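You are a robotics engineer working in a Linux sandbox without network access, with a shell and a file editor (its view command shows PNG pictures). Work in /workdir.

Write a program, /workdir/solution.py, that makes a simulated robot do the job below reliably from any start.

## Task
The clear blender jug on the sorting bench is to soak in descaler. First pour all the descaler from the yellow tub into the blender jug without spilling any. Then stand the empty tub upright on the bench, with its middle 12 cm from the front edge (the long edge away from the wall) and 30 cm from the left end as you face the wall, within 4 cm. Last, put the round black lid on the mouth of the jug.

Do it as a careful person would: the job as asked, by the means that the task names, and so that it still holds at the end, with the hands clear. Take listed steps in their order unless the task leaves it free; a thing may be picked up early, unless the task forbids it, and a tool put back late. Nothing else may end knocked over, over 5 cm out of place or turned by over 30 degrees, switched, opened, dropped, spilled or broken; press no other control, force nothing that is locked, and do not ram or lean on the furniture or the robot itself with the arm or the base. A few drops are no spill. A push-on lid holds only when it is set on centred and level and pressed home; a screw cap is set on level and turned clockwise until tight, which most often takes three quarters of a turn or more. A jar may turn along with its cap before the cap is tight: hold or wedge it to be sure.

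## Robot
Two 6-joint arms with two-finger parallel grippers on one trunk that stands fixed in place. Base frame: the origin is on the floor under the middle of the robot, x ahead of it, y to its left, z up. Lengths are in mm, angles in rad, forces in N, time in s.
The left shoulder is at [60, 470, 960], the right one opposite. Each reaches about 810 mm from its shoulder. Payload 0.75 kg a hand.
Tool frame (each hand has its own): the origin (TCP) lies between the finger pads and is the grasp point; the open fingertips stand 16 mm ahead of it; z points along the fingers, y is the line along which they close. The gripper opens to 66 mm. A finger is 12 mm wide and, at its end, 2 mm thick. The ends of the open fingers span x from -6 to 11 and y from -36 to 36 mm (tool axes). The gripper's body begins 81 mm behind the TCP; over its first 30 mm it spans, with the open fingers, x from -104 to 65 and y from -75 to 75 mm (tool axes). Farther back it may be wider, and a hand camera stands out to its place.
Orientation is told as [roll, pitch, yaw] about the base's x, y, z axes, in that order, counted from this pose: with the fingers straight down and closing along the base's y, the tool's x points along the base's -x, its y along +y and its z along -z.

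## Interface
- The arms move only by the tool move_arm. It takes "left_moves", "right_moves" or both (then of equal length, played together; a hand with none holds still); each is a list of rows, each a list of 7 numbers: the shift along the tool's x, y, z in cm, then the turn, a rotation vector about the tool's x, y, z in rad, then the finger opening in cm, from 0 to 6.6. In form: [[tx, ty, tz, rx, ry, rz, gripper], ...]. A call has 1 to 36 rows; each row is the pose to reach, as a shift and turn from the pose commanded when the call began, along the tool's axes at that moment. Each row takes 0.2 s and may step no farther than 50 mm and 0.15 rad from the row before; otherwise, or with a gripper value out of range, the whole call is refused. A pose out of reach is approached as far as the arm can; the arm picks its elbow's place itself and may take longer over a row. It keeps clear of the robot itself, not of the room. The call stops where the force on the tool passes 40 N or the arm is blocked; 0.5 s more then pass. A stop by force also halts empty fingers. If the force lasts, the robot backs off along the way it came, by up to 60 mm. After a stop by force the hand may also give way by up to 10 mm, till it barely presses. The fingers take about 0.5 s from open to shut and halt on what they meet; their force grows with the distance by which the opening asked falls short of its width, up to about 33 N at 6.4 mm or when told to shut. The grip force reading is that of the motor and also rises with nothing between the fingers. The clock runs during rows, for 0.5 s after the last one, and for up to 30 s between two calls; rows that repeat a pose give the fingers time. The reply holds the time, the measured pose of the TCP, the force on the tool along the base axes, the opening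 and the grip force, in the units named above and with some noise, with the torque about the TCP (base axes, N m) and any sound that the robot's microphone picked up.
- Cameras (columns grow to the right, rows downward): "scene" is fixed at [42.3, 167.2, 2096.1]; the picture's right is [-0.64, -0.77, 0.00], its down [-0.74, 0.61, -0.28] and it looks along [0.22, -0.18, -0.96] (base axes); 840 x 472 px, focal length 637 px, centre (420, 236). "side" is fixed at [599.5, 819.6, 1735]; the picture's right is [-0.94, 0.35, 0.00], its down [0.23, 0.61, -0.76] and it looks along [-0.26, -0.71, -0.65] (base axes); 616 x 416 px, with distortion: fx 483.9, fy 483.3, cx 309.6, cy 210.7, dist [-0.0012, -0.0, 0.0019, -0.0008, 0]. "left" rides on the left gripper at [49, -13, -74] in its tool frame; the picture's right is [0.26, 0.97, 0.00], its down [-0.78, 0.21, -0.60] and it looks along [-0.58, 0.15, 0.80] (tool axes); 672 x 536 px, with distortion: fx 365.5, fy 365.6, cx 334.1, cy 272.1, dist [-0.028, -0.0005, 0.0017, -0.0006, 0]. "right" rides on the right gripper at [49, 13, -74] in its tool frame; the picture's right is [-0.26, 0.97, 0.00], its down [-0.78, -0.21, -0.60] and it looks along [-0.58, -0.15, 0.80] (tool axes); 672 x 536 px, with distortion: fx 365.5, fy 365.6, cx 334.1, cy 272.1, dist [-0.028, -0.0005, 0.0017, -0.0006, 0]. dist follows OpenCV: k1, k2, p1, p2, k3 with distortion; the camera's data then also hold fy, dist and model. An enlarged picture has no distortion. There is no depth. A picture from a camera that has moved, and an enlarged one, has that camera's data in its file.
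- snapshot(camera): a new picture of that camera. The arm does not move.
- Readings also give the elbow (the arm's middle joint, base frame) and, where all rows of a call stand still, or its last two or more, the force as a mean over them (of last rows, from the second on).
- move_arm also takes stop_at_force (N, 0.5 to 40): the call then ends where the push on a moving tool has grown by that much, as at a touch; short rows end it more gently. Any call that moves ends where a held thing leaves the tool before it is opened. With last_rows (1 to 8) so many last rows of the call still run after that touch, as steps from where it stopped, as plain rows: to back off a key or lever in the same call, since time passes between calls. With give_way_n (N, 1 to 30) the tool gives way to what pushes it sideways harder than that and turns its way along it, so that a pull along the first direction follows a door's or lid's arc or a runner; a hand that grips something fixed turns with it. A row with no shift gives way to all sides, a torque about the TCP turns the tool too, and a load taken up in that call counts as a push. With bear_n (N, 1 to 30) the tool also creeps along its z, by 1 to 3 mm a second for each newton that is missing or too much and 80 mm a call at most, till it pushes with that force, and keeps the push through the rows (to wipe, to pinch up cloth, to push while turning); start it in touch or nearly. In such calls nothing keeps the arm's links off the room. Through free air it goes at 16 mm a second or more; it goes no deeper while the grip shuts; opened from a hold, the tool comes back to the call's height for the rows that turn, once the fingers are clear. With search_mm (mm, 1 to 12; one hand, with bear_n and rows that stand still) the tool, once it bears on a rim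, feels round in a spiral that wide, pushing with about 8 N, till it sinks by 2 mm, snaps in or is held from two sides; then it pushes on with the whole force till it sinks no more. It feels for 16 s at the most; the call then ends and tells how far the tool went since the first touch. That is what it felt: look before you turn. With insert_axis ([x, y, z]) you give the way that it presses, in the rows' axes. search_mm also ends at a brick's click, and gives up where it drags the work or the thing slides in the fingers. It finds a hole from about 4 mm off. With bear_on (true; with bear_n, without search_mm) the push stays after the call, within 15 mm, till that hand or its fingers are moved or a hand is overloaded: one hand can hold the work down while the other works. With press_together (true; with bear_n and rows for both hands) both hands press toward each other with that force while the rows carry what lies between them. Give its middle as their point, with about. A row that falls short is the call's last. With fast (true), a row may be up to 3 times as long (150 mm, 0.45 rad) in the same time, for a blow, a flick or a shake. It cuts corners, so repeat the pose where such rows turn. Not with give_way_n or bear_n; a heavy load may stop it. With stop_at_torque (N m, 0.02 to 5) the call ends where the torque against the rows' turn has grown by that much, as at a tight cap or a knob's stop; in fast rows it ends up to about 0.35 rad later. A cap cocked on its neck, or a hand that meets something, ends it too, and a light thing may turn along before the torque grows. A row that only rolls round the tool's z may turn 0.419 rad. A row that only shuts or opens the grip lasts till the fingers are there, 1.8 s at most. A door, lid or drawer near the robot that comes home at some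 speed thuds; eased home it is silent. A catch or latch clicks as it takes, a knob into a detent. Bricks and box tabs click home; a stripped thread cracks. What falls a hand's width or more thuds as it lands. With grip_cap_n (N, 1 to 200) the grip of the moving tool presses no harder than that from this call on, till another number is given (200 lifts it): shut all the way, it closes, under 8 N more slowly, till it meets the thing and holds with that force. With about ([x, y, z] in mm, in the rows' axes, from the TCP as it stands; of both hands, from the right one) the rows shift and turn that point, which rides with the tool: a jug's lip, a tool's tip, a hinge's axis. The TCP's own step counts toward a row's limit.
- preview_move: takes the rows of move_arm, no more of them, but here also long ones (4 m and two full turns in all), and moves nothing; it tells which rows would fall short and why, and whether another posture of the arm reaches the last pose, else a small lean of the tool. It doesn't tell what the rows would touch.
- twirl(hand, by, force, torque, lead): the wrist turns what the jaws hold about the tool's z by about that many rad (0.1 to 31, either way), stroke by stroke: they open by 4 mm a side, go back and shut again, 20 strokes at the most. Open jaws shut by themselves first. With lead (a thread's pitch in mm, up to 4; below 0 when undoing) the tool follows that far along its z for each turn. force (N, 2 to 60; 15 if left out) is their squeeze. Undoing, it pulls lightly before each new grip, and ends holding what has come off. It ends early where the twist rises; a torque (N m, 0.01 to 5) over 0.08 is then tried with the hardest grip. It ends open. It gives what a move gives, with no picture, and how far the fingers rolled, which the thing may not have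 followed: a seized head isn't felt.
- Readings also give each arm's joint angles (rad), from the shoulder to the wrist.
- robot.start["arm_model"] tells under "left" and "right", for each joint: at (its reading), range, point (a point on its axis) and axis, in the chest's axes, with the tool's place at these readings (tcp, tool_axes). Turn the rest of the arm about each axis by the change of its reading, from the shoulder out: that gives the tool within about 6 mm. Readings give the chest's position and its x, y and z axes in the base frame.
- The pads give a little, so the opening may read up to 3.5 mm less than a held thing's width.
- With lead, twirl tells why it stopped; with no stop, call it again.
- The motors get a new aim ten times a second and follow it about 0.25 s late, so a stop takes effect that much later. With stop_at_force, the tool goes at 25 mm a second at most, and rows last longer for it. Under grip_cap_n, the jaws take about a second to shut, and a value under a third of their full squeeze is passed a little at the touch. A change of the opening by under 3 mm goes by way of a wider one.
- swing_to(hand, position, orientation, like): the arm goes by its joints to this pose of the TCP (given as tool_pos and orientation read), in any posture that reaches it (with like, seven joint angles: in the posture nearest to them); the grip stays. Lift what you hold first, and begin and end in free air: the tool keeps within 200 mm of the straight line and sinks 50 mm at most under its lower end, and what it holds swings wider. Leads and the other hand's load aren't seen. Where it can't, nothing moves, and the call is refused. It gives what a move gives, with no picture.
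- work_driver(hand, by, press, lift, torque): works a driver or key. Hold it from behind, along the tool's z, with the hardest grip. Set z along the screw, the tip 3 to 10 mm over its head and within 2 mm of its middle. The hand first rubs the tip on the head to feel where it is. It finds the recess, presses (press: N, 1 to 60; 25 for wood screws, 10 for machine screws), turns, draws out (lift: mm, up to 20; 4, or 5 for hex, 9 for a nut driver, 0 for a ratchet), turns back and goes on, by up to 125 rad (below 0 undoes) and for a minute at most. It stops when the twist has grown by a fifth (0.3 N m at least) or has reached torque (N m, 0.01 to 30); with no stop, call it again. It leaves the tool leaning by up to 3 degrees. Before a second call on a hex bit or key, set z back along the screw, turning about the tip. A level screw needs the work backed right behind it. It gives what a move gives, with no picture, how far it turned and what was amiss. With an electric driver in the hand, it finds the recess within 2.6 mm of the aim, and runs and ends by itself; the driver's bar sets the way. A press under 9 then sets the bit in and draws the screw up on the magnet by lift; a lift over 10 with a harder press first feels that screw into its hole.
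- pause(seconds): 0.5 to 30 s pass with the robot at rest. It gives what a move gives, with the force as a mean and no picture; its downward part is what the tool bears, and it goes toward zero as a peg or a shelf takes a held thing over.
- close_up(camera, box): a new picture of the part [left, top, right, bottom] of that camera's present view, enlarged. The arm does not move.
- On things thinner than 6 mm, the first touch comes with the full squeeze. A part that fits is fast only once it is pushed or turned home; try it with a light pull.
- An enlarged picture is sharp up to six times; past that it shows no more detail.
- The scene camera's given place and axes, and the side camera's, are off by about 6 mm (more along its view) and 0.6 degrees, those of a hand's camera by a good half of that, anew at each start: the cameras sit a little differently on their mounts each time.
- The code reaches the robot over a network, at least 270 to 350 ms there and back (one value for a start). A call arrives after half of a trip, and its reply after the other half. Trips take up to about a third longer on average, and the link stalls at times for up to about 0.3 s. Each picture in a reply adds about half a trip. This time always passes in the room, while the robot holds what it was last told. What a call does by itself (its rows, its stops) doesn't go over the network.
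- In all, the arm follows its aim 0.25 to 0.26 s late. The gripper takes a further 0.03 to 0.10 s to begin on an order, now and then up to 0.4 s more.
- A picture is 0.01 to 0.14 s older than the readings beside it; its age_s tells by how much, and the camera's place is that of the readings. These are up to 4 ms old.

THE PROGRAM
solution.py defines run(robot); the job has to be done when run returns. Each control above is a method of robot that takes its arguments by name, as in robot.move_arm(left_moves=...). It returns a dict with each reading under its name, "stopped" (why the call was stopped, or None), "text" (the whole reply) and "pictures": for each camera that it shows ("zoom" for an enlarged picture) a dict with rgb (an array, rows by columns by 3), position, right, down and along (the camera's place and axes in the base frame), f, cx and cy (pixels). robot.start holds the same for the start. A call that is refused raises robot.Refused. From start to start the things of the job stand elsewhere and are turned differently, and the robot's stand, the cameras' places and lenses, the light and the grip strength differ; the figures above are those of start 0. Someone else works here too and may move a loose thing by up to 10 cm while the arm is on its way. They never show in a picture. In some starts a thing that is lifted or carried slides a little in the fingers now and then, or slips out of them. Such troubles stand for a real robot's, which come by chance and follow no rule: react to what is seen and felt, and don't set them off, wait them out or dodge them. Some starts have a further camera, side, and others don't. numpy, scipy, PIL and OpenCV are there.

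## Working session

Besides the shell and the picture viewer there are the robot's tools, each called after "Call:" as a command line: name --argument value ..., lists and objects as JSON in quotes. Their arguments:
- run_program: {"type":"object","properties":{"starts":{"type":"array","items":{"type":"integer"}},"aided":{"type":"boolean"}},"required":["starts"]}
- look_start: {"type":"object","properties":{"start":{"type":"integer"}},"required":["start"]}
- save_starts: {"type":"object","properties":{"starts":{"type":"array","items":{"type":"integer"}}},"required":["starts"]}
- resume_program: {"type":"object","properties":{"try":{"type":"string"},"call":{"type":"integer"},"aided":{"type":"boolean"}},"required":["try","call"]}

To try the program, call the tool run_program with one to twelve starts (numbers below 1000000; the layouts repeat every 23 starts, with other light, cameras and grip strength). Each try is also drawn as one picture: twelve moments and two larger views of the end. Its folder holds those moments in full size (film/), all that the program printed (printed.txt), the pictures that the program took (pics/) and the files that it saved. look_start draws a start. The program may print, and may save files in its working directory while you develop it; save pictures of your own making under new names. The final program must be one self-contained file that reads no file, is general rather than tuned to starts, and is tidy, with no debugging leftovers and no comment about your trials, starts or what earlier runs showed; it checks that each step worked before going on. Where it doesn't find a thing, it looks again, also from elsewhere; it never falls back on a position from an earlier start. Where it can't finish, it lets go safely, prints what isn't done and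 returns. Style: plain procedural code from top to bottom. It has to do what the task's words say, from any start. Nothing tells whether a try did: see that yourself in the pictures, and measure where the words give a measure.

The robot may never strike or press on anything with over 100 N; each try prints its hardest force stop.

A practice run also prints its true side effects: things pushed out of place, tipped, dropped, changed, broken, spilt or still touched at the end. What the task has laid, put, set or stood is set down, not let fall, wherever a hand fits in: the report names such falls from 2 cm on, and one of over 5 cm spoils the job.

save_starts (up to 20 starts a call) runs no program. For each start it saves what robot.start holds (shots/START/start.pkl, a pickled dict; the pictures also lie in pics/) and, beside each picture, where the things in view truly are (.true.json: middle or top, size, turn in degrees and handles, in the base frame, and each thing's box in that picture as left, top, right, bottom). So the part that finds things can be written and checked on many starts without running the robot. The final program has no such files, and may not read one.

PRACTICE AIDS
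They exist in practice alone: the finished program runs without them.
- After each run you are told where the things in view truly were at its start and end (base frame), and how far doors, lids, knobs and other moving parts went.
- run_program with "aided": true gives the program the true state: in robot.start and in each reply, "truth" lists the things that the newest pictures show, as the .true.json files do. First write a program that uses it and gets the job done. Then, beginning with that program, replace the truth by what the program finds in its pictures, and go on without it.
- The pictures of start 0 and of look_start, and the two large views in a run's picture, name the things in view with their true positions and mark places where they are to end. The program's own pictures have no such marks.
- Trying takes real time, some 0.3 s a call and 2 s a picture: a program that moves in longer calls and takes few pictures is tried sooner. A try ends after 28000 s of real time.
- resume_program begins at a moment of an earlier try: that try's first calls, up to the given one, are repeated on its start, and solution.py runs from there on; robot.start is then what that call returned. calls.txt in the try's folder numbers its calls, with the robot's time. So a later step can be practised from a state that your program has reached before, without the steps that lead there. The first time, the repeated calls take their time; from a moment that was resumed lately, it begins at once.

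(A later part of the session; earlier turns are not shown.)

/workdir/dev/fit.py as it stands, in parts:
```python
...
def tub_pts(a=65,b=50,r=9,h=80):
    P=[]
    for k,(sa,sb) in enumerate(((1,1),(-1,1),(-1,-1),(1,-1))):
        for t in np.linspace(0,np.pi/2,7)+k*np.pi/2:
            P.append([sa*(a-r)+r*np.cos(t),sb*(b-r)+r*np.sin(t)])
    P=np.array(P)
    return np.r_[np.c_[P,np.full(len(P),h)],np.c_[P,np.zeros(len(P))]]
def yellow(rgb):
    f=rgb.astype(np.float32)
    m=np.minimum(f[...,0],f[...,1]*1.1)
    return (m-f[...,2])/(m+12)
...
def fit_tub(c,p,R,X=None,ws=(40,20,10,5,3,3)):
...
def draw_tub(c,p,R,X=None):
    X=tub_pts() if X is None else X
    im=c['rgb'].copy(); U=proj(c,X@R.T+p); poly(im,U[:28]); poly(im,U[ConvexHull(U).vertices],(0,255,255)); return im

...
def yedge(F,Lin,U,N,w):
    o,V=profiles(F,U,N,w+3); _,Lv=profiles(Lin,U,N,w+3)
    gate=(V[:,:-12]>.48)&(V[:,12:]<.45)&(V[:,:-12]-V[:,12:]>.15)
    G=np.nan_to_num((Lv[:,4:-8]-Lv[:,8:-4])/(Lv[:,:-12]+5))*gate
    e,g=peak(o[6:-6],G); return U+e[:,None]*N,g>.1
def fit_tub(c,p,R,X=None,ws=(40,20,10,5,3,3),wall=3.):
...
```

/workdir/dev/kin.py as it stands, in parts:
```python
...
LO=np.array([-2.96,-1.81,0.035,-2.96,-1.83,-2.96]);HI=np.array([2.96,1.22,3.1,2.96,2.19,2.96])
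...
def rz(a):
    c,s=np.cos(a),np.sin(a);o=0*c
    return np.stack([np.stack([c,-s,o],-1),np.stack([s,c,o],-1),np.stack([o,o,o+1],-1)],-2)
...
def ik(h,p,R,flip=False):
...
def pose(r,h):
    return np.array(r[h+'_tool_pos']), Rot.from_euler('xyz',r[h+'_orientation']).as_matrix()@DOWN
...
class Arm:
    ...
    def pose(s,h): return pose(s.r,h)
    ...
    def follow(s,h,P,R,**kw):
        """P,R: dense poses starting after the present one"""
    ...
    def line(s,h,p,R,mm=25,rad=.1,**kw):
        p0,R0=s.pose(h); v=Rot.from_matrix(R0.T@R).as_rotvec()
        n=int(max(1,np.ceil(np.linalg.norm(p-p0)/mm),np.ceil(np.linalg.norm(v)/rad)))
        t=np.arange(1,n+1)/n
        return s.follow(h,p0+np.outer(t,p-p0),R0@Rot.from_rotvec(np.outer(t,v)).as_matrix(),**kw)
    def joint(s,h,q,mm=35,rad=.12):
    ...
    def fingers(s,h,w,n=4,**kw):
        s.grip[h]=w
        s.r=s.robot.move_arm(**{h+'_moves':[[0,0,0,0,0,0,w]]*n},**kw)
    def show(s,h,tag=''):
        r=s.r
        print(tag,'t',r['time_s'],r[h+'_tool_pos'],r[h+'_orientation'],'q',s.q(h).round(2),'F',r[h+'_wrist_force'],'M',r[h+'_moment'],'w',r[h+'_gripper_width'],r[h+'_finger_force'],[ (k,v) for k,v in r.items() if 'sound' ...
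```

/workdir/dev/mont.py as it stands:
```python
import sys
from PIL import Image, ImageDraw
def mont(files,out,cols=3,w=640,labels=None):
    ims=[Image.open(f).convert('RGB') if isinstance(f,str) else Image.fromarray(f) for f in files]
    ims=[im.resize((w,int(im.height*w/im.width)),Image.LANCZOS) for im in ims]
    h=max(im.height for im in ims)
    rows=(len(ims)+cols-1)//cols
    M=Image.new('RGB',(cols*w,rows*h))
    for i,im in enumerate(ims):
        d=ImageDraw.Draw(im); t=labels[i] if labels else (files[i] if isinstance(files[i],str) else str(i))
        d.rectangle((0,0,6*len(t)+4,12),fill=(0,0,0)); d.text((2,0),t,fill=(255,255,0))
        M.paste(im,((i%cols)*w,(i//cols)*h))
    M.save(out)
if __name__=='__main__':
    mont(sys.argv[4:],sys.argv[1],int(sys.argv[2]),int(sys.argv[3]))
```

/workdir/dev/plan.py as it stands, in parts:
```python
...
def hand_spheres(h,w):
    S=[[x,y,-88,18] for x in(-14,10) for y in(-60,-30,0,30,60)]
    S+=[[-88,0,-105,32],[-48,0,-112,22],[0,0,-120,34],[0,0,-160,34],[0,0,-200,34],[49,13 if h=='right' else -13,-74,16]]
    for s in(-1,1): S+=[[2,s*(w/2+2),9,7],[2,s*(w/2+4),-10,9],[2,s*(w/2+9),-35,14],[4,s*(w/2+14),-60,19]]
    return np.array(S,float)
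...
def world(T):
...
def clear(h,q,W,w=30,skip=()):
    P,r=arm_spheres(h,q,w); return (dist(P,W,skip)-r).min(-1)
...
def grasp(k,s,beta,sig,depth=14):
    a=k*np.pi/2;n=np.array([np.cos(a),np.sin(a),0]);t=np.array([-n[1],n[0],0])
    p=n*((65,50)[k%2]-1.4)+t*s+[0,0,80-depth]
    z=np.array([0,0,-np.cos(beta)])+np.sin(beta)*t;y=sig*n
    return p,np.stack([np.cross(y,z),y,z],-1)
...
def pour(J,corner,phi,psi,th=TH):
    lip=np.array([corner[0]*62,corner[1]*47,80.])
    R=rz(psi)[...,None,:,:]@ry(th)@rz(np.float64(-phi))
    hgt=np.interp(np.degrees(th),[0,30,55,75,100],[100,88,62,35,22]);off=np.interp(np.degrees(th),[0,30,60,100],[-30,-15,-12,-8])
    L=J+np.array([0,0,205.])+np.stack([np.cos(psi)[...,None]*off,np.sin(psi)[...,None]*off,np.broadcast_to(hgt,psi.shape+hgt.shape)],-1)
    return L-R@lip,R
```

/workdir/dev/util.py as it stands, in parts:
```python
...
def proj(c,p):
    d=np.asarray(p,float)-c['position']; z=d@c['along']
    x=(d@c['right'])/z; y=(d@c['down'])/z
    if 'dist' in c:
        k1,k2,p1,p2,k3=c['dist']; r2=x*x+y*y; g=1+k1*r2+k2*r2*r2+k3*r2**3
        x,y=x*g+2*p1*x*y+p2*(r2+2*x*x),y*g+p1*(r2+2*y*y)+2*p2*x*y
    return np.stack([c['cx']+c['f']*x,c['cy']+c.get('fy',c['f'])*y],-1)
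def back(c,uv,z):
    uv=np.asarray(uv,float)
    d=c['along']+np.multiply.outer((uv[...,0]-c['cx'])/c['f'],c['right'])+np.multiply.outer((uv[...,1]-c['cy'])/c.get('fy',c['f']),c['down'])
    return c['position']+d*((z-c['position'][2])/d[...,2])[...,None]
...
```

```bash
cd /workdir; cat >> dev/plan.py <<'E'
def route(h,q0,q1,W,w,need=35,skip=()):
    rng=np.random.default_rng(0)
    c0=min(need,clear(h,q0,W,w,skip)-2);c1=min(need,clear(h,q1,W,w,skip)-2)
    def ok(a,b):
        t=np.linspace(0,1,max(3,int(np.abs(a-b).max()/.05)))[:,None]; q=a+t*(b-a)
        lim=np.minimum(need,np.minimum(c0+np.abs(q-q0).max(1)*60,c1+np.abs(q-q1).max(1)*60))
        return (clear(h,q,W,w,skip)>=lim).all()
    if ok(q0,q1): return [q1]
    wt=np.array([3,3,2,1,1,.5])
    V=np.clip(q0+rng.random((3000,1))*(q1-q0)+rng.normal(size=(3000,6))*[.3,.4,.4,.3,.4,.3],LO+.1,HI-.1);V[:,2]=np.maximum(V[:,2],.5)
    V=V[clear(h,V,W,w,skip)>need]
    V=V[np.argsort(np.linalg.norm((V-q0)*wt,axis=1)+np.linalg.norm((V-q1)*wt,axis=1))]
    for v in V[:800]:
        if ok(v,q1) and ok(q0,v): return [v,q1]
    raise RuntimeError('no route')
E
cat > dev/exp1.py <<'E'
import sys; sys.path.insert(0,'/workdir/dev')
from plan import *
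from util import proj
from fit import fit_tub,draw_tub
from PIL import Image
np.set_printoptions(precision=1,suppress=True)
def zoom(robot,cam,p,w):
    c=robot.start['pictures'][cam]; u=proj(c,p); H,W=c['rgb'].shape[:2]
    return robot.close_up(camera=cam,box=[float(u[0]-w),float(u[1]-w*H/W),float(u[0]+w),float(u[1]+w*H/W)])
def tr(r,n): 
    return [(t['centre'],t['yaw'],t['tilt'],{k:v for k,v in t.items() if k not in('centre','yaw','tilt','name','size','box','handles')}) for t in r['truth'] if t['name']==n]
CF={(383,-68):('left',1,-45,1,(1,-1),-15,200),(389,-109):('right',0,-60,1,(-1,1),15,0),(330,-149):('right',0,45,-1,(-1,-1),-15,140)}
def run(robot):
    A=Arm(robot); T={t['name']:t for t in robot.start['truth']}; W=world(T)
    h,k,beta,sig,corner,dphi,psi=CF[tuple(int(v) for v in T['flat cell tub']['centre'][:2])]
    g,G=grasp(k,0,np.radians(beta),sig); pt,Rt=W['tub'][0],rz(W['tub'][1])
    A.grip[h]=4.0
    q,_=ik(h,pt+Rt@g+[0,0,90],Rt@G)
    for v in route(h,A.q(h),q,W,66): A.joint(h,v)
    n=[0]
    def see(pt,Rt,ws=(60,40,20,10,5,3,3)):
        c=robot.snapshot(camera=h)['pictures'][h]
        p,R,e,fr=fit_tub(c,pt,Rt,ws=ws,wall=2.6); n[0]+=1
        Image.fromarray(draw_tub(c,p,R)).save(f'fit{n[0]}.png')
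        tp,tR=A.pose(h)
        print('see',n[0],p-pt,np.degrees(Rot.from_matrix(R@Rt.T).as_rotvec()),round(e,2),round(fr,2),'tcp in tub - g',R.T@(tp-p)-g,np.degrees(Rot.from_matrix(R.T@tR@G.T).as_rotvec()))
        return p,R
    for up in(45,0):
        pt,Rt=see(pt,Rt)
        A.line(h,pt+Rt@(g+[0,0,up]),Rt@G,mm=15); A.show(h,'app')
    for i in range(2):
        pt,Rt=see(pt,Rt,(20,10,5,3,3))
        A.line(h,pt+Rt@g,Rt@G,mm=15); A.show(h,'fine')
    pt,Rt=see(pt,Rt,(20,10,5,3,3))
    A.fingers(h,0,6); A.show(h,'shut'); print(tr(A.r,'flat cell tub'))
    pt,Rt=see(pt,Rt,(20,10,5,3,3))
    p,R=A.pose(h); g=Rt.T@(p-pt);G=Rt.T@R
    def held():
        nonlocal g,G
        p,R=A.pose(h); Rt=R@G.T; pt,Rt=see(p-Rt@g,Rt,(20,10,5,3,3)); g=Rt.T@(p-pt);G=Rt.T@R
        print('   read tub centre',pt+40*Rt[:,2],'tilt',np.degrees(np.arccos(Rt[2,2])).round(1),'true',tr(robot.snapshot(camera='scene'),'flat cell tub'))
    A.line(h,p+[0,0,40],R,mm=6); A.show(h,'lift'); held()
    phi=np.arctan2(corner[1],corner[0])+np.radians(dphi)
    th=np.radians(np.arange(0,106,1.5))
    P,Rp=pour(W['jug'][0],corner,phi,np.array([np.radians(psi)]),th);P,Rp=P[0],Rp[0]
    p,R=A.pose(h); z=(P[0]+Rp[0]@g)[2]
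    A.line(h,np.r_[p[:2],z],R,mm=10); A.show(h,'high')
    A.line(h,P[0]+Rp[0]@g,Rp[0]@G,mm=10,rad=.05); A.show(h,'over'); held()
    for a,b in((1,17),(17,27),(27,34),(34,42),(42,52),(52,62),(62,len(th))):
        A.follow(h,(P+Rp@g)[a:b],(Rp@G)[a:b]); A.show(h,f'pour {np.degrees(th[b-1]):.0f}'); print('   want',P[b-1]+40*Rp[b-1][:,2])
        zoom(robot,'side',W['jug'][0]+[0,0,200],110); held()
    A.follow(h,(P+Rp@g)[-2::-3],(Rp@G)[-2::-3]); A.show(h,'back'); held()
    print(A.r['truth'])
E
echo "import sys; sys.path.insert(0,'/workdir/dev')
from exp1 import run" > solution.py
```

```text
(no output)
```

Call:
run_program --starts '[0]' --aided true

```text
start 0: the program crashed; ended at 7 s after 3 calls; force stops 0; side effects: none; picture: runs/005_start0/film.png
truly, at the start (base frame, mm): flat cell tub middle [383.0, -68.0, 900.0], turned -4.0 degrees; blender jug middle [341.0, 164.0, 963.0], turned -47.0 degrees; sorting bench top [480.0, -120.0, 860.0], turned -90.0 degrees; blender lid middle [646.0, 76.0, 879.0], turned -120.0 degrees; scrap scale tare button middle [239.0, -350.0, 924.0], slid to -0.0 (shut 0.0, open 2.0); scrap scale middle [343.0, -290.0, 990.0], turned -90.0 degrees; breaker board till switch middle [646.0, -255.0, 1235.0], turned to 44.0 degrees (shut 0.0, open 44.0); ball bearing middle [503.0, 214.0, 864.0], turned -6.0 degrees; breaker board test switch middle [646.0, -205.0, 1235.0], turned to 44.0 degrees (shut 0.0, open 44.0)
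truly, at the end (base frame, mm): flat cell tub middle [383.0, -68.0, 900.0], turned -4.0 degrees; blender jug middle [341.0, 164.0, 963.0], turned -47.0 degrees; sorting bench top [480.0, -120.0, 860.0], turned -90.0 degrees; blender lid middle [646.0, 76.0, 879.0], turned -120.0 degrees; scrap scale tare button middle [239.0, -350.0, 924.0], slid to -0.0 (shut 0.0, open 2.0); scrap scale middle [343.0, -290.0, 990.0], turned -90.0 degrees; ball bearing middle [503.0, 214.0, 864.0], turned -6.0 degrees; breaker board main switch middle [646.0, -5.0, 1235.0], turned to 44.0 degrees (shut 0.0, open 44.0); breaker board desk switch middle [646.0, -55.0, 1235.0], turned to 44.0 degrees (shut 0.0, open 44.0); breaker board video switch middle [646.0, -105.0, 1235.0], turned to 44.0 degrees (shut 0.0, open 44.0); breaker board motors switch middle [646.0, -155.0, 1235.0], turned to 44.0 degrees (shut 0.0, open 44.0); breaker board test switch middle [646.0, -205.0, 1235.0], turned to 44.0 degrees (shut 0.0, open 44.0); breaker board till switch middle [646.0, -255.0, 1235.0], turned to 44.0 degrees (shut 0.0, open 44.0)
truly, parts that move: scrap scale tare button slides from 0 (shut) to 2 (open) mm: -0 at the start, -0 to -0 on the way, -0 at the end; breaker board till switch turns from 0 (shut) to 44 (open) degrees: 44 at the start, 44 to 44 on the way, 44 at the end; breaker board test switch turns from 0 (shut) to 44 (open) degrees: 44 at the start, 44 to 44 on the way, 44 at the end; breaker board main switch turns from 0 (shut) to 44 (open) degrees: 44 at the start, 44 to 44 on the way, 44 at the end; breaker board desk switch turns from 0 (shut) to 44 (open) degrees: 44 at the start, 44 to 44 on the way, 44 at the end; breaker board video switch turns from 0 (shut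) to 44 (open) degrees: 44 at the start, 44 to 44 on the way, 44 at the end; breaker board motors switch turns from 0 (shut) to 44 (open) degrees: 44 at the start, 44 to 44 on the way, 44 at the end
Traceback (most recent call last):
  File "/workdir/dev/exp1.py", line 29, in run
    pt,Rt=see(pt,Rt)
          ~~~^^^^^^^
  File "/workdir/dev/exp1.py", line 23, in see
    p,R,e,fr=fit_tub(c,pt,Rt,ws=ws,wall=2.6); n[0]+=1
             ~~~~~~~^^^^^^^^^^^^^^^^^^^^^^^^
  File "/workdir/dev/fit.py", line 71, in fit_tub
    Y,N=hull_samples(c,X,p,R)
        ~~~~~~~~~~~~^^^^^^^^^
  File "/workdir/dev/fit.py", line 20, in hull_samples
    s=np.arange(0,L[-1],step); k=np.searchsorted(L,s,'right')-1; t=((s-L[k])/(L[k+1]-L[k]))[:,None]
numpy._core._exceptions._ArrayMemoryError: Unable to allocate 255. GiB for an array with shape (34284806615,) and data type float64
```

```bash
cd /workdir; ls runs/005_start0/pics; python3 dev/mont.py out/m1.png 2 800 runs/005_start0/pics/00[1-9]_left.png runs/005_start0/film/11*.png
```

```text
000_left.json
000_left.png
000_right.json
000_right.png
000_scene.json
000_scene.png
000_side.json
000_side.png
004_left.json
004_left.png
```

View /workdir/out/m1.png

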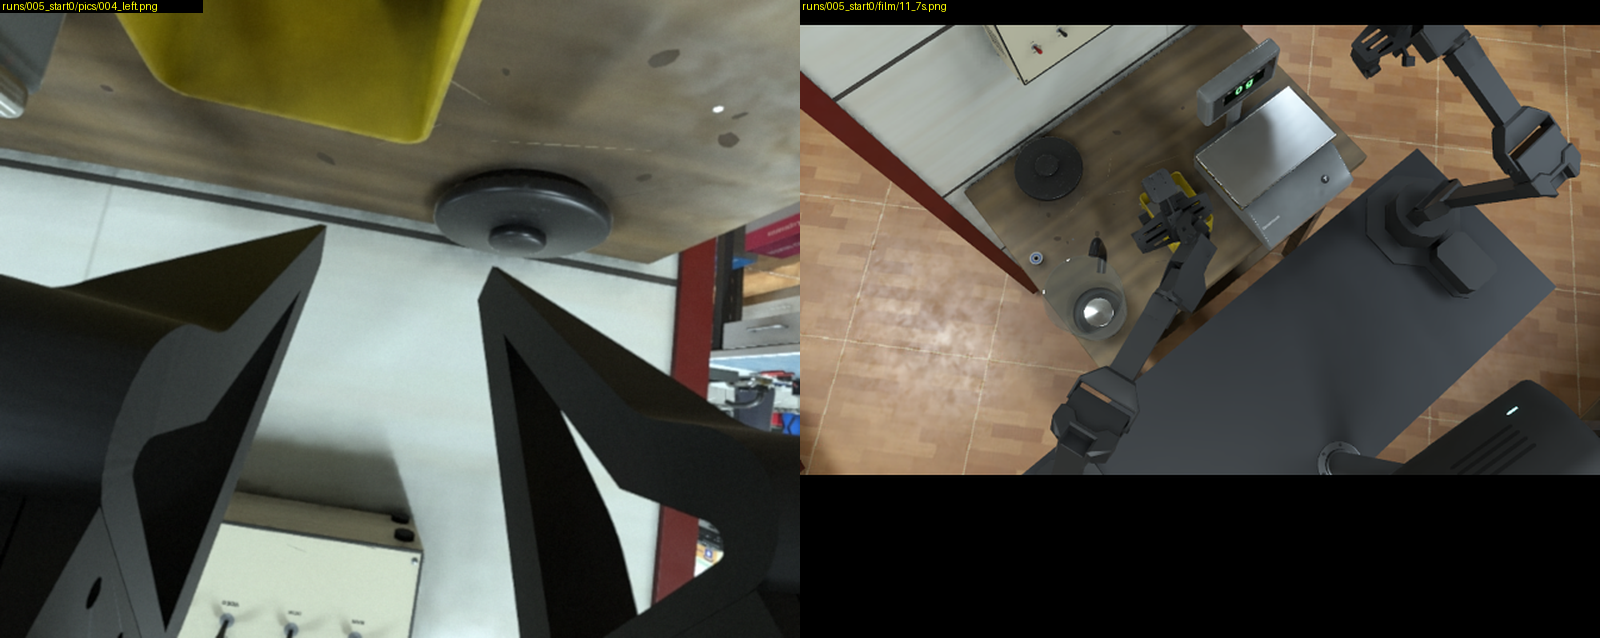

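```bash
cd /workdir; cat >> dev/fit.py <<'E'

def rounded(a,b,r,step=2.5):
    P=tub_pts(a,b,r)[:28,:2];P=np.r_[P,P[:1]]
    L=np.r_[0,np.cumsum(np.linalg.norm(np.diff(P,axis=0),axis=1))];s=np.arange(0,L[-1],step)
    P=np.c_[np.interp(s,L,P[:,0]),np.interp(s,L,P[:,1])]
    T=np.roll(P,-1,0)-np.roll(P,1,0);T/=np.linalg.norm(T,axis=1)[:,None]
    return np.c_[P,0*s],np.c_[T,0*s],np.c_[T[:,1],-T[:,0],0*s]
UP=np.array([0,0,1.])
def prism(eye,ring,z0,z1):
    P,T,O=ring; face=np.sum((eye-P)*O,1)>0
    top=face!=(eye[2]>z1);bot=face!=(eye[2]<z0)
    X=[P[top]+z1*UP,P[bot]+z0*UP];D=[T[top],T[bot]];N=[O[top]+UP,O[bot]-UP]
    zs=np.arange(z0+2,z1-1,2.5)
    for i in np.nonzero(face!=np.roll(face,1))[0]:
        X.append((P[i]+P[i-1])/2+zs[:,None]*UP);D.append(np.tile(UP,(len(zs),1)));N.append(np.tile(O[i]+O[i-1],(len(zs),1)))
    return [np.concatenate(v) for v in(X,D,N)]
def tub_outline(eye,wall=2.7):
    X,D,N=prism(eye,rounded(65,50,9),0,80)
    P,T,O=rounded(65-wall,50-wall,9-wall); near=(np.sum((eye-P)*O,1)>0)&(eye[2]>80)
    return np.r_[X,P[near]+80*UP],np.r_[D,T[near]],np.r_[N,UP-O[near]]
def in_view(c,X,D,O,block=None):
    d=X-c['position'];z=d@c['along'];ok=z>.55*np.linalg.norm(d,axis=1)
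    U=proj(c,X);H,W=c['rgb'].shape[:2];ok&=(U[:,0]>4)&(U[:,0]<W-4)&(U[:,1]>4)&(U[:,1]<H-4)
    t=proj(c,X+.1*D)-U;N=np.c_[t[:,1],-t[:,0]];N/=np.linalg.norm(N,axis=1)[:,None]+1e-12
    N*=np.sign(np.sum(N*(proj(c,X+.1*O)-U),1))[:,None]
    if block is not None:
        S=block[0]-c['position'];L=np.linalg.norm(d,axis=1)[:,None];a=d/L@S.T
        ok&=~((a>0)&(a<L)&((S*S).sum(1)-a*a<block[1]**2)&((S*S).sum(1)>block[1]**2)).any(1)
    return U,N,ok
def fit_tub(c,p,R,ws=(40,20,10,5,3,3),wall=2.7,block=None,sp=15,sr=.08):
    f=cv2.GaussianBlur(c['rgb'].astype(np.float32),(0,0),.7)
    F=yellow(f); Lin=np.minimum(f[...,0],f[...,1]*1.1)-f[...,2]
    p0,R0=p,R;x=np.zeros(6);mid=np.array([0,0,60.])
    def at(x):
        R=Rot.from_rotvec(x[3:]).as_matrix()@R0; return p0+x[:3]+R0@mid-R@mid,R
    for w in ws:
        Y,D,O=tub_outline(R.T@(c['position']-p),wall)
        U,N,v=in_view(c,Y@R.T+p,D@R.T,O@R.T,block);Y,U,N=Y[v],U[v],N[v]
        E,ok=yedge(F,Lin,U,N,w)
        def res(x):
            p,R=at(x); return np.sum((proj(c,Y@R.T+p)-E)*N,1)[ok]
        for it in range(5):
            r0=res(x); J=np.stack([(res(x+np.eye(6)[j]*1e-4)-r0)/1e-4 for j in range(6)],1)
            s=max(1.5,w/3);W=1/(1+(r0/s)**2)**2/(s*s*4); Pr=np.diag([sp**-2]*3+[sr**-2]*3)
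            x=x-np.linalg.solve(J.T@(W[:,None]*J)+Pr,J.T@(W*r0)+Pr@x)
        p,R=at(x)
    c['dbg']=(U,E,ok)
    return p,R,np.median(np.abs(r0)),(np.abs(r0)<1.5).sum()/len(U)
def draw_tub(c,p,R):
    im=c['rgb'].copy();U,E,ok=c['dbg']
    for u in U: cv2.circle(im,(int(u[0]),int(u[1])),1,(255,0,0),-1)
    for u in E[ok]: im[int(u[1]),int(u[0])]=(0,255,255)
    return im
E
python3 - <<'E'
import re
s=open('/workdir/dev/exp1.py').read()
s=s.replace("q,_=ik(h,pt+Rt@g+[0,0,90],Rt@G)","back=np.array([0,0,.35])-G[:,2];back/=back[2]\n    q,_=ik(h,pt+Rt@(g+back*75),Rt@G)")
s=s.replace("Rt@(g+[0,0,up])","Rt@(g+back*up)")
s=s.replace("p,R,e,fr=fit_tub(c,pt,Rt,ws=ws,wall=2.6)","S=hand_spheres(h,A.r[h+'_gripper_width'])[-8:];tp,tR=A.pose(h)\n        p,R,e,fr=fit_tub(c,pt,Rt,ws=ws,block=(tp+S[:,:3]@tR.T,S[:,3]))")
open('/workdir/dev/exp1.py','w').write(s)
E
```

```text
(no output)
```

Call:
run_program --starts '[0]' --aided true

```text
start 0: the program ran to its end; ended at 78 s after 51 calls; force stops 0; side effects: cell bin is still touched; picture: runs/006_start0/film.png
truly, at the start (base frame, mm): flat cell tub middle [383.0, -68.0, 900.0], turned -4.0 degrees; blender jug middle [341.0, 164.0, 963.0], turned -47.0 degrees; sorting bench top [480.0, -120.0, 860.0], turned -90.0 degrees; blender lid middle [646.0, 76.0, 879.0], turned -120.0 degrees; scrap scale tare button middle [239.0, -350.0, 924.0], slid to -0.0 (shut 0.0, open 2.0); scrap scale middle [343.0, -290.0, 990.0], turned -90.0 degrees; breaker board till switch middle [646.0, -255.0, 1235.0], turned to 44.0 degrees (shut 0.0, open 44.0); ball bearing middle [503.0, 214.0, 864.0], turned -6.0 degrees; breaker board test switch middle [646.0, -205.0, 1235.0], turned to 44.0 degrees (shut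 0.0, open 44.0)
truly, at the end (base frame, mm): flat cell tub middle [415.0, 251.0, 1126.0], turned -100.0 degrees; blender jug middle [341.0, 164.0, 963.0], turned -47.0 degrees; sorting bench top [480.0, -120.0, 860.0], turned -90.0 degrees; blender lid middle [646.0, 76.0, 879.0], turned -120.0 degrees; scrap scale tare button middle [239.0, -350.0, 924.0], slid to -0.0 (shut 0.0, open 2.0); ball bearing middle [503.0, 214.0, 864.0], turned -6.0 degrees; scrap scale middle [343.0, -290.0, 990.0], turned -90.0 degrees; breaker board main switch middle [646.0, -5.0, 1235.0], turned to 44.0 degrees (shut 0.0, open 44.0); breaker board desk switch middle [646.0, -55.0, 1235.0], turned to 44.0 degrees (shut 0.0, open 44.0); breaker board video switch middle [646.0, -105.0, 1235.0], turned to 44.0 degrees (shut 0.0, open 44.0); breaker board till switch middle [646.0, -255.0, 1235.0], turned to 44.0 degrees (shut 0.0, open 44.0); breaker board motors switch middle [646.0, -155.0, 1235.0], turned to 44.0 degrees (shut 0.0, open 44.0); breaker board test switch middle [646.0, -205.0, 1235.0], turned to 44.0 degrees (shut 0.0, open 44.0)
truly, parts that move: scrap scale tare button slides from 0 (shut) to 2 (open) mm: -0 at the start, -0 to -0 on the way, -0 at the end; breaker board till switch turns from 0 (shut) to 44 (open) degrees: 44 at the start, 44 to 44 on the way, 44 at the end; breaker board test switch turns from 0 (shut) to 44 (open) degrees: 44 at the start, 44 to 44 on the way, 44 at the end; breaker board main switch turns from 0 (shut) to 44 (open) degrees: 44 at the start, 44 to 44 on the way, 44 at the end; breaker board desk switch turns from 0 (shut) to 44 (open) degrees: 44 at the start, 44 to 44 on the way, 44 at the end; breaker board video switch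 turns from 0 (shut) to 44 (open) degrees: 44 at the start, 44 to 44 on the way, 44 at the end; breaker board motors switch turns from 0 (shut) to 44 (open) degrees: 44 at the start, 44 to 44 on the way, 44 at the end; workshop light wall switch turns from 0 (shut) to 44 (open) degrees: 44 at the start, 44 to 44 on the way, 44 at the end
126.0], -100.0, 5, {'foot_top_z': [1082.0, 1171.0]})]
[{'name': 'flat cell tub', 'centre': [415.0, 251.0, 1126.0], 'size': [130.0, 100.0, 80.0], 'yaw': -100.0, 'tilt': 5, 'foot_top_z': [1082.0, 1170.0]}, {'name': 'blender jug', 'centre': [341.0, 164.0, 963.0], 'size': [190.0, 136.0, 205.0], 'yaw': -47.0, 'tilt': 0, 'foot_top_z': [860.0, 1065.0], 'handles': [[398.0, 103.0, 987.0]]}, {'name': 'sorting bench', 'top': [480.0, -120.0, 860.0], 'size': [700.0, 460.0], 'yaw': -90.0}, {'name': 'blender lid', 'centre': [646.0, 76.0, 879.0], 'size': [148.0, 144.0, 39.0], 'yaw': -120.0, 'tilt': 0, 'foot_top_z': [860.0, 899.0], 'handles': [[646.0, 76.0, 893.0]]}, {'name': 'scrap scale tare button', 'centre': [239.0, -350.0, 924.0], 'handles': [[239.0, -350.0, 926.0]], 'moves': 'slides', 'axis': [0.51, 0.0, -0.86], 'now': -0.0, 'shut_open': [0.0, 2.0]}, {'name': 'ball bearing', 'centre': [503.0, 214.0, 864.0], 'size': [27.0, 27.0, 9.0], 'yaw': -6.0, 'tilt': 0, 'foot_top_z': [860.0, 869.0]}, {'name': 'scrap scale', 'centre': [343.0, -290.0, 990.0], 'size': [260.0, 280.0, 260.0], 'yaw': -90.0, 'tilt': 0, 'foot_top_z': [860.0, 1120.0]}, {'name': 'breaker board main switch', 'centre': [646.0, -5.0, 1235.0], 'handles': [[641.0, -5.0, 1237.0]], 'moves': 'turns', 'axis': [0.0, 1.0, 0.0], 'pivot': [660.0, -5.0, 1230.0], 'now': 44.0, 'shut_open': [0.0, 44.0]}, {'name': 'breaker board desk switch', 'centre': [646.0, -55.0, 1235.0], 'handles': [[641.0, -55.0, 1237.0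]], 'moves': 'turns', 'axis': [0.0, 1.0, 0.0], 'pivot': [660.0, -55.0, 1230.0], 'now': 44.0, 'shut_open': [0.0, 44.0]}, {'name': 'breaker board video switch', 'centre': [646.0, -105.0, 1235.0], 'handles': [[641.0, -105.0, 1237.0]], 'moves': 'turns', 'axis': [0.0, 1.0, 0.0], 'pivot': [660.0, -105.0, 1230.0], 'now': 44.0, 'shut_open': [0.0, 44.0]}, {'name': 'breaker board till switch', 'centre': [646.0, -255.0, 1235.0], 'handles': [[641.0, -255.0, 1237.0]], 'moves': 'turns', 'axis': [0.0, 1.0, 0.0], 'pivot': [660.0, -255.0, 1230.0], 'now': 44.0, 'shut_open': [0.0, 44.0]}, {'name': 'breaker board motors switch', 'centre': [646.0, -155.0, 1235.0], 'handles': [[641.0, -155.0, 1237.0]], 'moves': 'turns', 'axis': [0.0, 1.0, 0.0], 'pivot': [660.0, -155.0, 1230.0], 'now': 44.0, 'shut_open': [0.0, 44.0]}, {'name': 'breaker board test switch', 'centre': [646.0, -205.0, 1235.0], 'handles': [[641.0, -205.0, 1237.0]], 'moves': 'turns', 'axis': [0.0, 1.0, 0.0], 'pivot': [660.0, -205.0, 1230.0], 'now': 44.0, 'shut_open': [0.0, 44.0]}]
```

```bash
cd /workdir; cat runs/006_start0/printed.txt | head -100; ls runs/006_start0 runs/006_start0/pics; wc -l dev/*.py
```

```text
see 1 [7.6 1.8 0.4] [-1.5  0.4  2. ] 0.12 0.98 tcp in tub - g [-53.7  -6.9  81.1] [ 0.5 -1.9 -2.3]
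app t 9.4 [360.5, -13.3, 969.7] [-0.024, -0.777, -0.019] q [-1.2  0.6  1.2  0.8  1.1 -1.5] F [0.1, -3.5, 6.6] M [0.31, -0.08, 0.22] w 40.0 0.1 []
see 2 [-0.6  0.3  0.4] [ 0.2 -0.3 -0.1] 0.25 0.88 tcp in tub - g [-31.5   0.6  44. ] [0.3 0.4 0. ]
app t 12.0 [390.7, -13.3, 920.9] [-0.007, -0.766, -0.031] q [-1.2  0.7  1.2  0.8  1.  -1.5] F [-7.9, 17.2, 1.1] M [0.28, 0.14, 0.31] w 40.0 0.0 []
see 3 [-0.3  0.2  0.7] [ 0.4 -0.4  0.2] 0.36 0.62 tcp in tub - g [-0.4  3.  -5.9] [ 0.5  1.5 -0.2]
fine t 13.9 [393.1, -15.8, 924.9] [-0.031, -0.796, -0.004] q [-1.2  0.7  1.2  0.8  1.  -1.6] F [-5.0, 13.3, 1.7] M [0.12, 0.15, 0.17] w 40.0 0.0 []
see 4 [-3.9 -3.2 -0.7] [-0.2 -0.1 -1.6] 0.35 0.52 tcp in tub - g [ 4.5  3.8 -1. ] [-0.3 -0.2  2. ]
fine t 15.8 [390.0, -20.3, 925.2] [-0.023, -0.797, -0.035] q [-1.2  0.7  1.2  0.8  1.  -1.5] F [-2.5, 6.5, 1.4] M [0.25, 0.05, 0.35] w 40.0 0.0 []
see 5 [-0.8  0.2 -0.8] [ 1.  -0.2 -1. ] 0.7 0.54 tcp in tub - g [ 1.8  0.2 -0.8] [-1.  -0.1  1.6]
shut t 18.8 [389.9, -20.6, 925.0] [-0.025, -0.797, -0.035] q [-1.2  0.7  1.2  0.8  1.  -1.5] F [-1.3, 5.1, 0.7] M [0.09, -0.12, 0.14] w 2.6 33.1 []
[([382.0, -70.0, 900.0], -4.0, 0, {'foot_top_z': [860.0, 940.0]})]
see 6 [-0.  -2.8  1.9] [-1.8  1.2 -0.1] 0.58 0.68 tcp in tub - g [ 0.2  0.6 -1.2] [ 0.8 -1.2  1.6]
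lift t 21.9 [388.2, -19.2, 936.8] [0.046, -0.771, -0.098] q [-1.2  0.7  1.2  0.8  1.1 -1.4] F [0.2, 2.5, -11.6] M [-0.13, -0.19, -0.31] w 2.6 32.9 []
see 7 [-1.9 -0.2 -2.3] [ 0.   2.  -0.1] 0.4 0.57 tcp in tub - g [-0.6  0.2  2.5] [ 0.2 -2.   0.1]
   read tub centre [382.  -67.8 908.8] tilt 4.1 true [([379.0, -68.0, 909.0], -6.0, 4, {'foot_top_z': [865.0, 954.0]})]
high t 28.2 [383.7, -11.7, 1154.2] [-0.01, -0.787, -0.063] q [-1.2  0.8  0.2  0.7  1.7 -0.9] F [-2.4, 7.4, -3.3] M [-0.13, -0.05, -0.24] w 2.6 32.8 []
over t 35.6 [456.8, 242.2, 1149.7] [0.035, -0.855, -1.733] q [-0.2  0.2  1.2 -0.8  1.6  1.4] F [-18.2, 2.6, -13.9] M [0.1, -0.37, 0.28] w 2.6 33.3 []
see 8 [ 2.4 -0.5 -0.5] [-1.  -1.5  0. ] 0.26 0.71 tcp in tub - g [ 0.7 -0.5 -0.8] [-1.7  0.7  0. ]
   read tub centre [ 409.4  249.8 1121.5] tilt 2.6 true [([412.0, 250.0, 1122.0], -99.0, 5, {'foot_top_z': [1074.0, 1169.0]})]
pour 24 t 41.1 [450.2, 228.8, 1179.0] [0.386, -0.581, -1.976] q [-0.3  0.1  1.2 -0.6  1.5  1.5] F [20.4, -5.4, 8.6] M [0.01, 0.24, -0.21] w 2.6 32.9 []
   want [ 407.4  244.8 1148. ]
see 9 [-2.8 -1.1  0.3] [-0.2  1.4  0.2] 0.76 0.81 tcp in tub - g [-0.9  0.7 -0.3] [ 1.3  0.4 -0. ]
   read tub centre [ 412.5  242.2 1139.6] tilt 21.1 true [([416.0, 243.0, 1140.0], -98.0, 23, {'foot_top_z': [1074.0, 1205.0]})]
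pour 39 t 46.2 [425.6, 225.0, 1206.0] [0.646, -0.366, -2.098] q [-0.4 -0.1  1.4 -0.4  1.2  1.5] F [17.0, -6.1, 10.4] M [0.07, 0.38, -0.17] w 2.6 33.3 []
   want [ 402.9  243.1 1157.7]
see 10 [-0.5  1.3 -0.7] [0.9 0.4 0.8] 0.59 0.74 tcp in tub - g [-0.3  0.3  1.1] [ 0.7 -1.1  0. ]
   read tub centre [ 401.   242.7 1157.8] tilt 39.0 true [([404.0, 243.0, 1160.0], -94.0, 41, {'foot_top_z': [1081.0, 1239.0]})]
pour 50 t 50.4 [411.9, 221.0, 1212.3] [0.782, -0.229, -2.152] q [-0.5 -0.2  1.5 -0.2  1.1  1.6] F [14.6, -6.4, 8.8] M [0.1, 0.35, -0.17] w 2.6 32.9 []
   want [ 398.2  241.4 1161.3]
see 11 [-0.2  0.2 -0. ] [0.2 0.2 0.3] 0.81 0.57 tcp in tub - g [-0.2 -0.2  0.2] [ 0.3 -0.3  0. ]
   read tub centre [ 396.6  241.4 1161.4] tilt 49.6 true [([399.0, 241.0, 1165.0], -92.0, 52, {'foot_top_z': [1082.0, 1247.0]})]
pour 62 t 54.9 [394.1, 213.3, 1213.9] [0.916, -0.064, -2.18] q [-0.7 -0.3  1.6 -0.   0.9  1.5] F [12.9, -7.8, 7.1] M [0.16, 0.37, -0.03] w 2.6 33.2 []
   want [ 389.9  238.4 1162.2]
see 12 [-0.8 -1.2  0.3] [-0.2 -0.2 -0.6] 0.66 0.56 tcp in tub - g [-0.2  0.3 -1.5] [-0.4  0.5  0. ]
   read tub centre [ 388.4  236.2 1162.6] tilt 61.8 true [([390.0, 237.0, 1166.0], -87.0, 64, {'foot_top_z': [1082.0, 1250.0]})]
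pour 76 t 59.7 [367.9, 205.3, 1211.6] [1.066, 0.153, -2.154] q [-0.9 -0.4  1.8  0.5  0.8  1.2] F [9.1, -9.5, 7.6] M [0.15, 0.39, 0.16] w 2.3 32.8 []
   want [ 375.6  233.2 1159.6]
see 13 [ 0.1 -0.8  0.2] [-0.1 -0.4 -0.8] 1.14 0.33 tcp in tub - g [-0.   0.3 -0.9] [-0.7  0.5 -0. ]
   read tub centre [ 373.9  232.7 1162.8] tilt 77.2 true [([374.0, 233.0, 1166.0], -79.0, 79, {'foot_top_z': [1085.0, 1248.0]})]
pour 92 t 64.6 [339.4, 194.1, 1209.1] [1.227, 0.354, -2.108] q [-1.1 -0.4  2.   1.   0.8  0.8] F [7.4, -10.4, 5.2] M [-0.11, 0.2, -0.03] w 2.3 32.9 []
   want [ 357.8  226.7 1164.1]
see 14 [-1.7 -0.9 -2. ] [-0.5  1.4 -0.7] 0.63 0.46 tcp in tub - g [ 0.4  0.5 -1. ] [ 1.   1.3 -0. ]
   read tub centre [ 354.5  225.1 1164.7] tilt 90.3 true [([356.0, 225.0, 1169.0], -71.0, 93, {'foot_top_z': [1091.0, 1246.0]})]
pour 105 t 69.2 [313.8, 185.9, 1205.2] [1.417, 0.543, -2.011] q [-1.3 -0.4  2.1  1.5  0.9  0.6] F [4.1, -9.0, 3.3] M [-0.16, 0.19, -0.4] w 2.3 32.9 []
   want [ 340.   220.3 1166.6]
see 15 [0.3 0.5 1.3] [ 0.1 -0.5  0.4] 0.95 0.52 tcp in tub - g [ 0.3 -0.5  0.6] [-0.3 -0.6  0. ]
   read tub centre [ 338.7  221.  1169.3] tilt 105.4 true [([338.0, 220.0, 1173.0], -63.0, 107, {'foot_top_z': [1089.0, 1257.0]})]
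back t 76.8 [460.3, 241.6, 1154.9] [0.059, -0.805, -1.763] q [-0.2  0.2  1.1 -0.8  1.6  1.4] F [-18.1, 2.8, -11.0] M [0.04, -0.36, 0.23] w 2.3 32.8 []
see 16 [ 1.3  1.9 -2.7] [ 1.4 -0.3 -0.1] 0.69 0.48 tcp in tub - g [ 0.3 -0.9  2.7] [-0.  -1.4  0.1]
   read tub centre [ 412.3  251.  1126.6] tilt 2.1 true [([415.0, 251.0, 1126.0], -100.0, 5, {'foot_top_z': [1082.0, 1171.0]})]
[{'name': 'flat cell tub', 'centre': [415.0, 251.0, 1126.0], 'size': [130.0, 100.0, 80.0], 'yaw': -100.0, 'tilt': 5, 'foot_top_z': [1082.0, 1170.0]}, {'name': 'blender jug', 'centre': [341.0, 164.0, 963.0], 'size': [190.0, 136.0, 205.0], 'yaw': -47.0, 'tilt': 0, 'foot_top_z': [860.0, 1065.0], 'handles': [[398.0, 103.0, 987.0]]}, {'name': 'sorting bench', 'top': [480.0, -120.0, 860.0], 'size': [700.0, 460.0], 'yaw': -90.0}, {'name': 'blender lid', 'centre': [646.0, 76.0, 879.0], 'size': [148.0, 144.0, 39.0], 'yaw': -120.0, 'tilt': 0, 'foot_top_z': [860.0, 899.0], 'handles': [[646.0, 76.0, 893.0]]}, {'name': 'scrap scale tare button', 'centre': [239.0, -350.0, 924.0], 'handles': [[239.0, -350.0, 926.0]], 'moves': 'slides', 'axis': [0.51, 0.0, -0.86], 'now': -0.0, 'shut_open': [0.0, 2.0]}, {'name': 'ball bearing', 'centre': [503.0, 214.0, 864.0], 'size': [27.0, 27.0, 9.0], 'yaw': -6.0, 'tilt': 0, 'foot_top_z': [860.0, 869.0]}, {'name': 'scrap scale', 'centre': [343.0, -290.0, 990.0], 'size': [260.0, 280.0, 260.0], 'yaw': -90.0, 'tilt': 0, 'foot_top_z': [860.0, 1120.0]}, {'name': 'breaker board main switch', 'centre': [646.0, -5.0, 1235.0], 'handles': [[641.0, -5.0, 1237.0]], 'moves': 'turns', 'axis': [0.0, 1.0, 0.0], 'pivot': [660.0, -5.0, 1230.0], 'now': 44.0, 'shut_open': [0.0, 44.0]}, {'name': 'breaker board desk switch', 'centre': [646.0, -55.0, 1235.0], 'handles': [[641.0, -55.0, 1237.0]], 'moves':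 'turns', 'axis': [0.0, 1.0, 0.0], 'pivot': [660.0, -55.0, 1230.0], 'now': 44.0, 'shut_open': [0.0, 44.0]}, {'name': 'breaker board video switch', 'centre': [646.0, -105.0, 1235.0], 'handles': [[641.0, -105.0, 1237.0]], 'moves': 'turns', 'axis': [0.0, 1.0, 0.0], 'pivot': [660.0, -105.0, 1230.0], 'now': 44.0, 'shut_open': [0.0, 44.0]}, {'name': 'breaker board till switch', 'centre': [646.0, -255.0, 1235.0], 'handles': [[641.0, -255.0, 1237.0]], 'moves': 'turns', 'axis': [0.0, 1.0, 0.0], 'pivot': [660.0, -255.0, 1230.0], 'now': 44.0, 'shut_open': [0.0, 44.0]}, {'name': 'breaker board motors switch', 'centre': [646.0, -155.0, 1235.0], 'handles': [[641.0, -155.0, 1237.0]], 'moves': 'turns', 'axis': [0.0, 1.0, 0.0], 'pivot': [660.0, -155.0, 1230.0], 'now': 44.0, 'shut_open': [0.0, 44.0]}, {'name': 'breaker board test switch', 'centre': [646.0, -205.0, 1235.0], 'handles': [[641.0, -205.0, 1237.0]], 'moves': 'turns', 'axis': [0.0, 1.0, 0.0], 'pivot': [660.0, -205.0, 1230.0], 'now': 44.0, 'shut_open': [0.0, 44.0]}]
runs/006_start0:
calls.txt
film
film.png
fit1.png
fit10.png
fit11.png
fit12.png
fit13.png
fit14.png
fit15.png
fit16.png
fit2.png
fit3.png
fit4.png
fit5.png
fit6.png
fit7.png
fit8.png
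fit9.png
pics
printed.txt
solution.py

runs/006_start0/pics:
000_left.json
000_left.png
000_right.json
000_right.png
000_scene.json
000_scene.png
000_side.json
000_side.png
004_left.json
004_left.png
006_left.json
006_left.png
008_left.json
008_left.png
011_left.json
011_left.png
013_left.json
013_left.png
016_left.json
016_left.png
018_left.json
018_left.png
019_scene.json
019_scene.png
024_left.json
024_left.png
025_scene.json
025_scene.png
027_zoom.json
027_zoom.png
028_left.json
028_left.png
030_scene.json
030_scene.png
032_zoom.json
032_zoom.png
033_left.json
033_left.png
034_scene.json
034_scene.png
036_zoom.json
036_zoom.png
037_left.json
037_left.png
038_scene.json
038_scene.png
040_zoom.json
040_zoom.png
041_left.json
041_left.png
042_scene.json
042_scene.png
044_zoom.json
044_zoom.png
045_left.json
045_left.png
046_scene.json
046_scene.png
048_zoom.json
048_zoom.png
049_left.json
049_left.png
050_scene.json
050_scene.png
052_zoom.json
052_zoom.png
053_left.json
053_left.png
054_scene.json
054_scene.png
057_left.json
057_left.png
058_scene.json
058_scene.png
   55 dev/exp1.py
  135 dev/fit.py
   77 dev/kin.py
   15 dev/mont.py
   13 dev/o1.py
   15 dev/o2.py
   18 dev/o3.py
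   28 dev/o4.py
   30 dev/o5.py
   23 dev/o6.py
   37 dev/p1.py
   74 dev/plan.py
    8 dev/summ.py
   34 dev/util.py
  562 total
```

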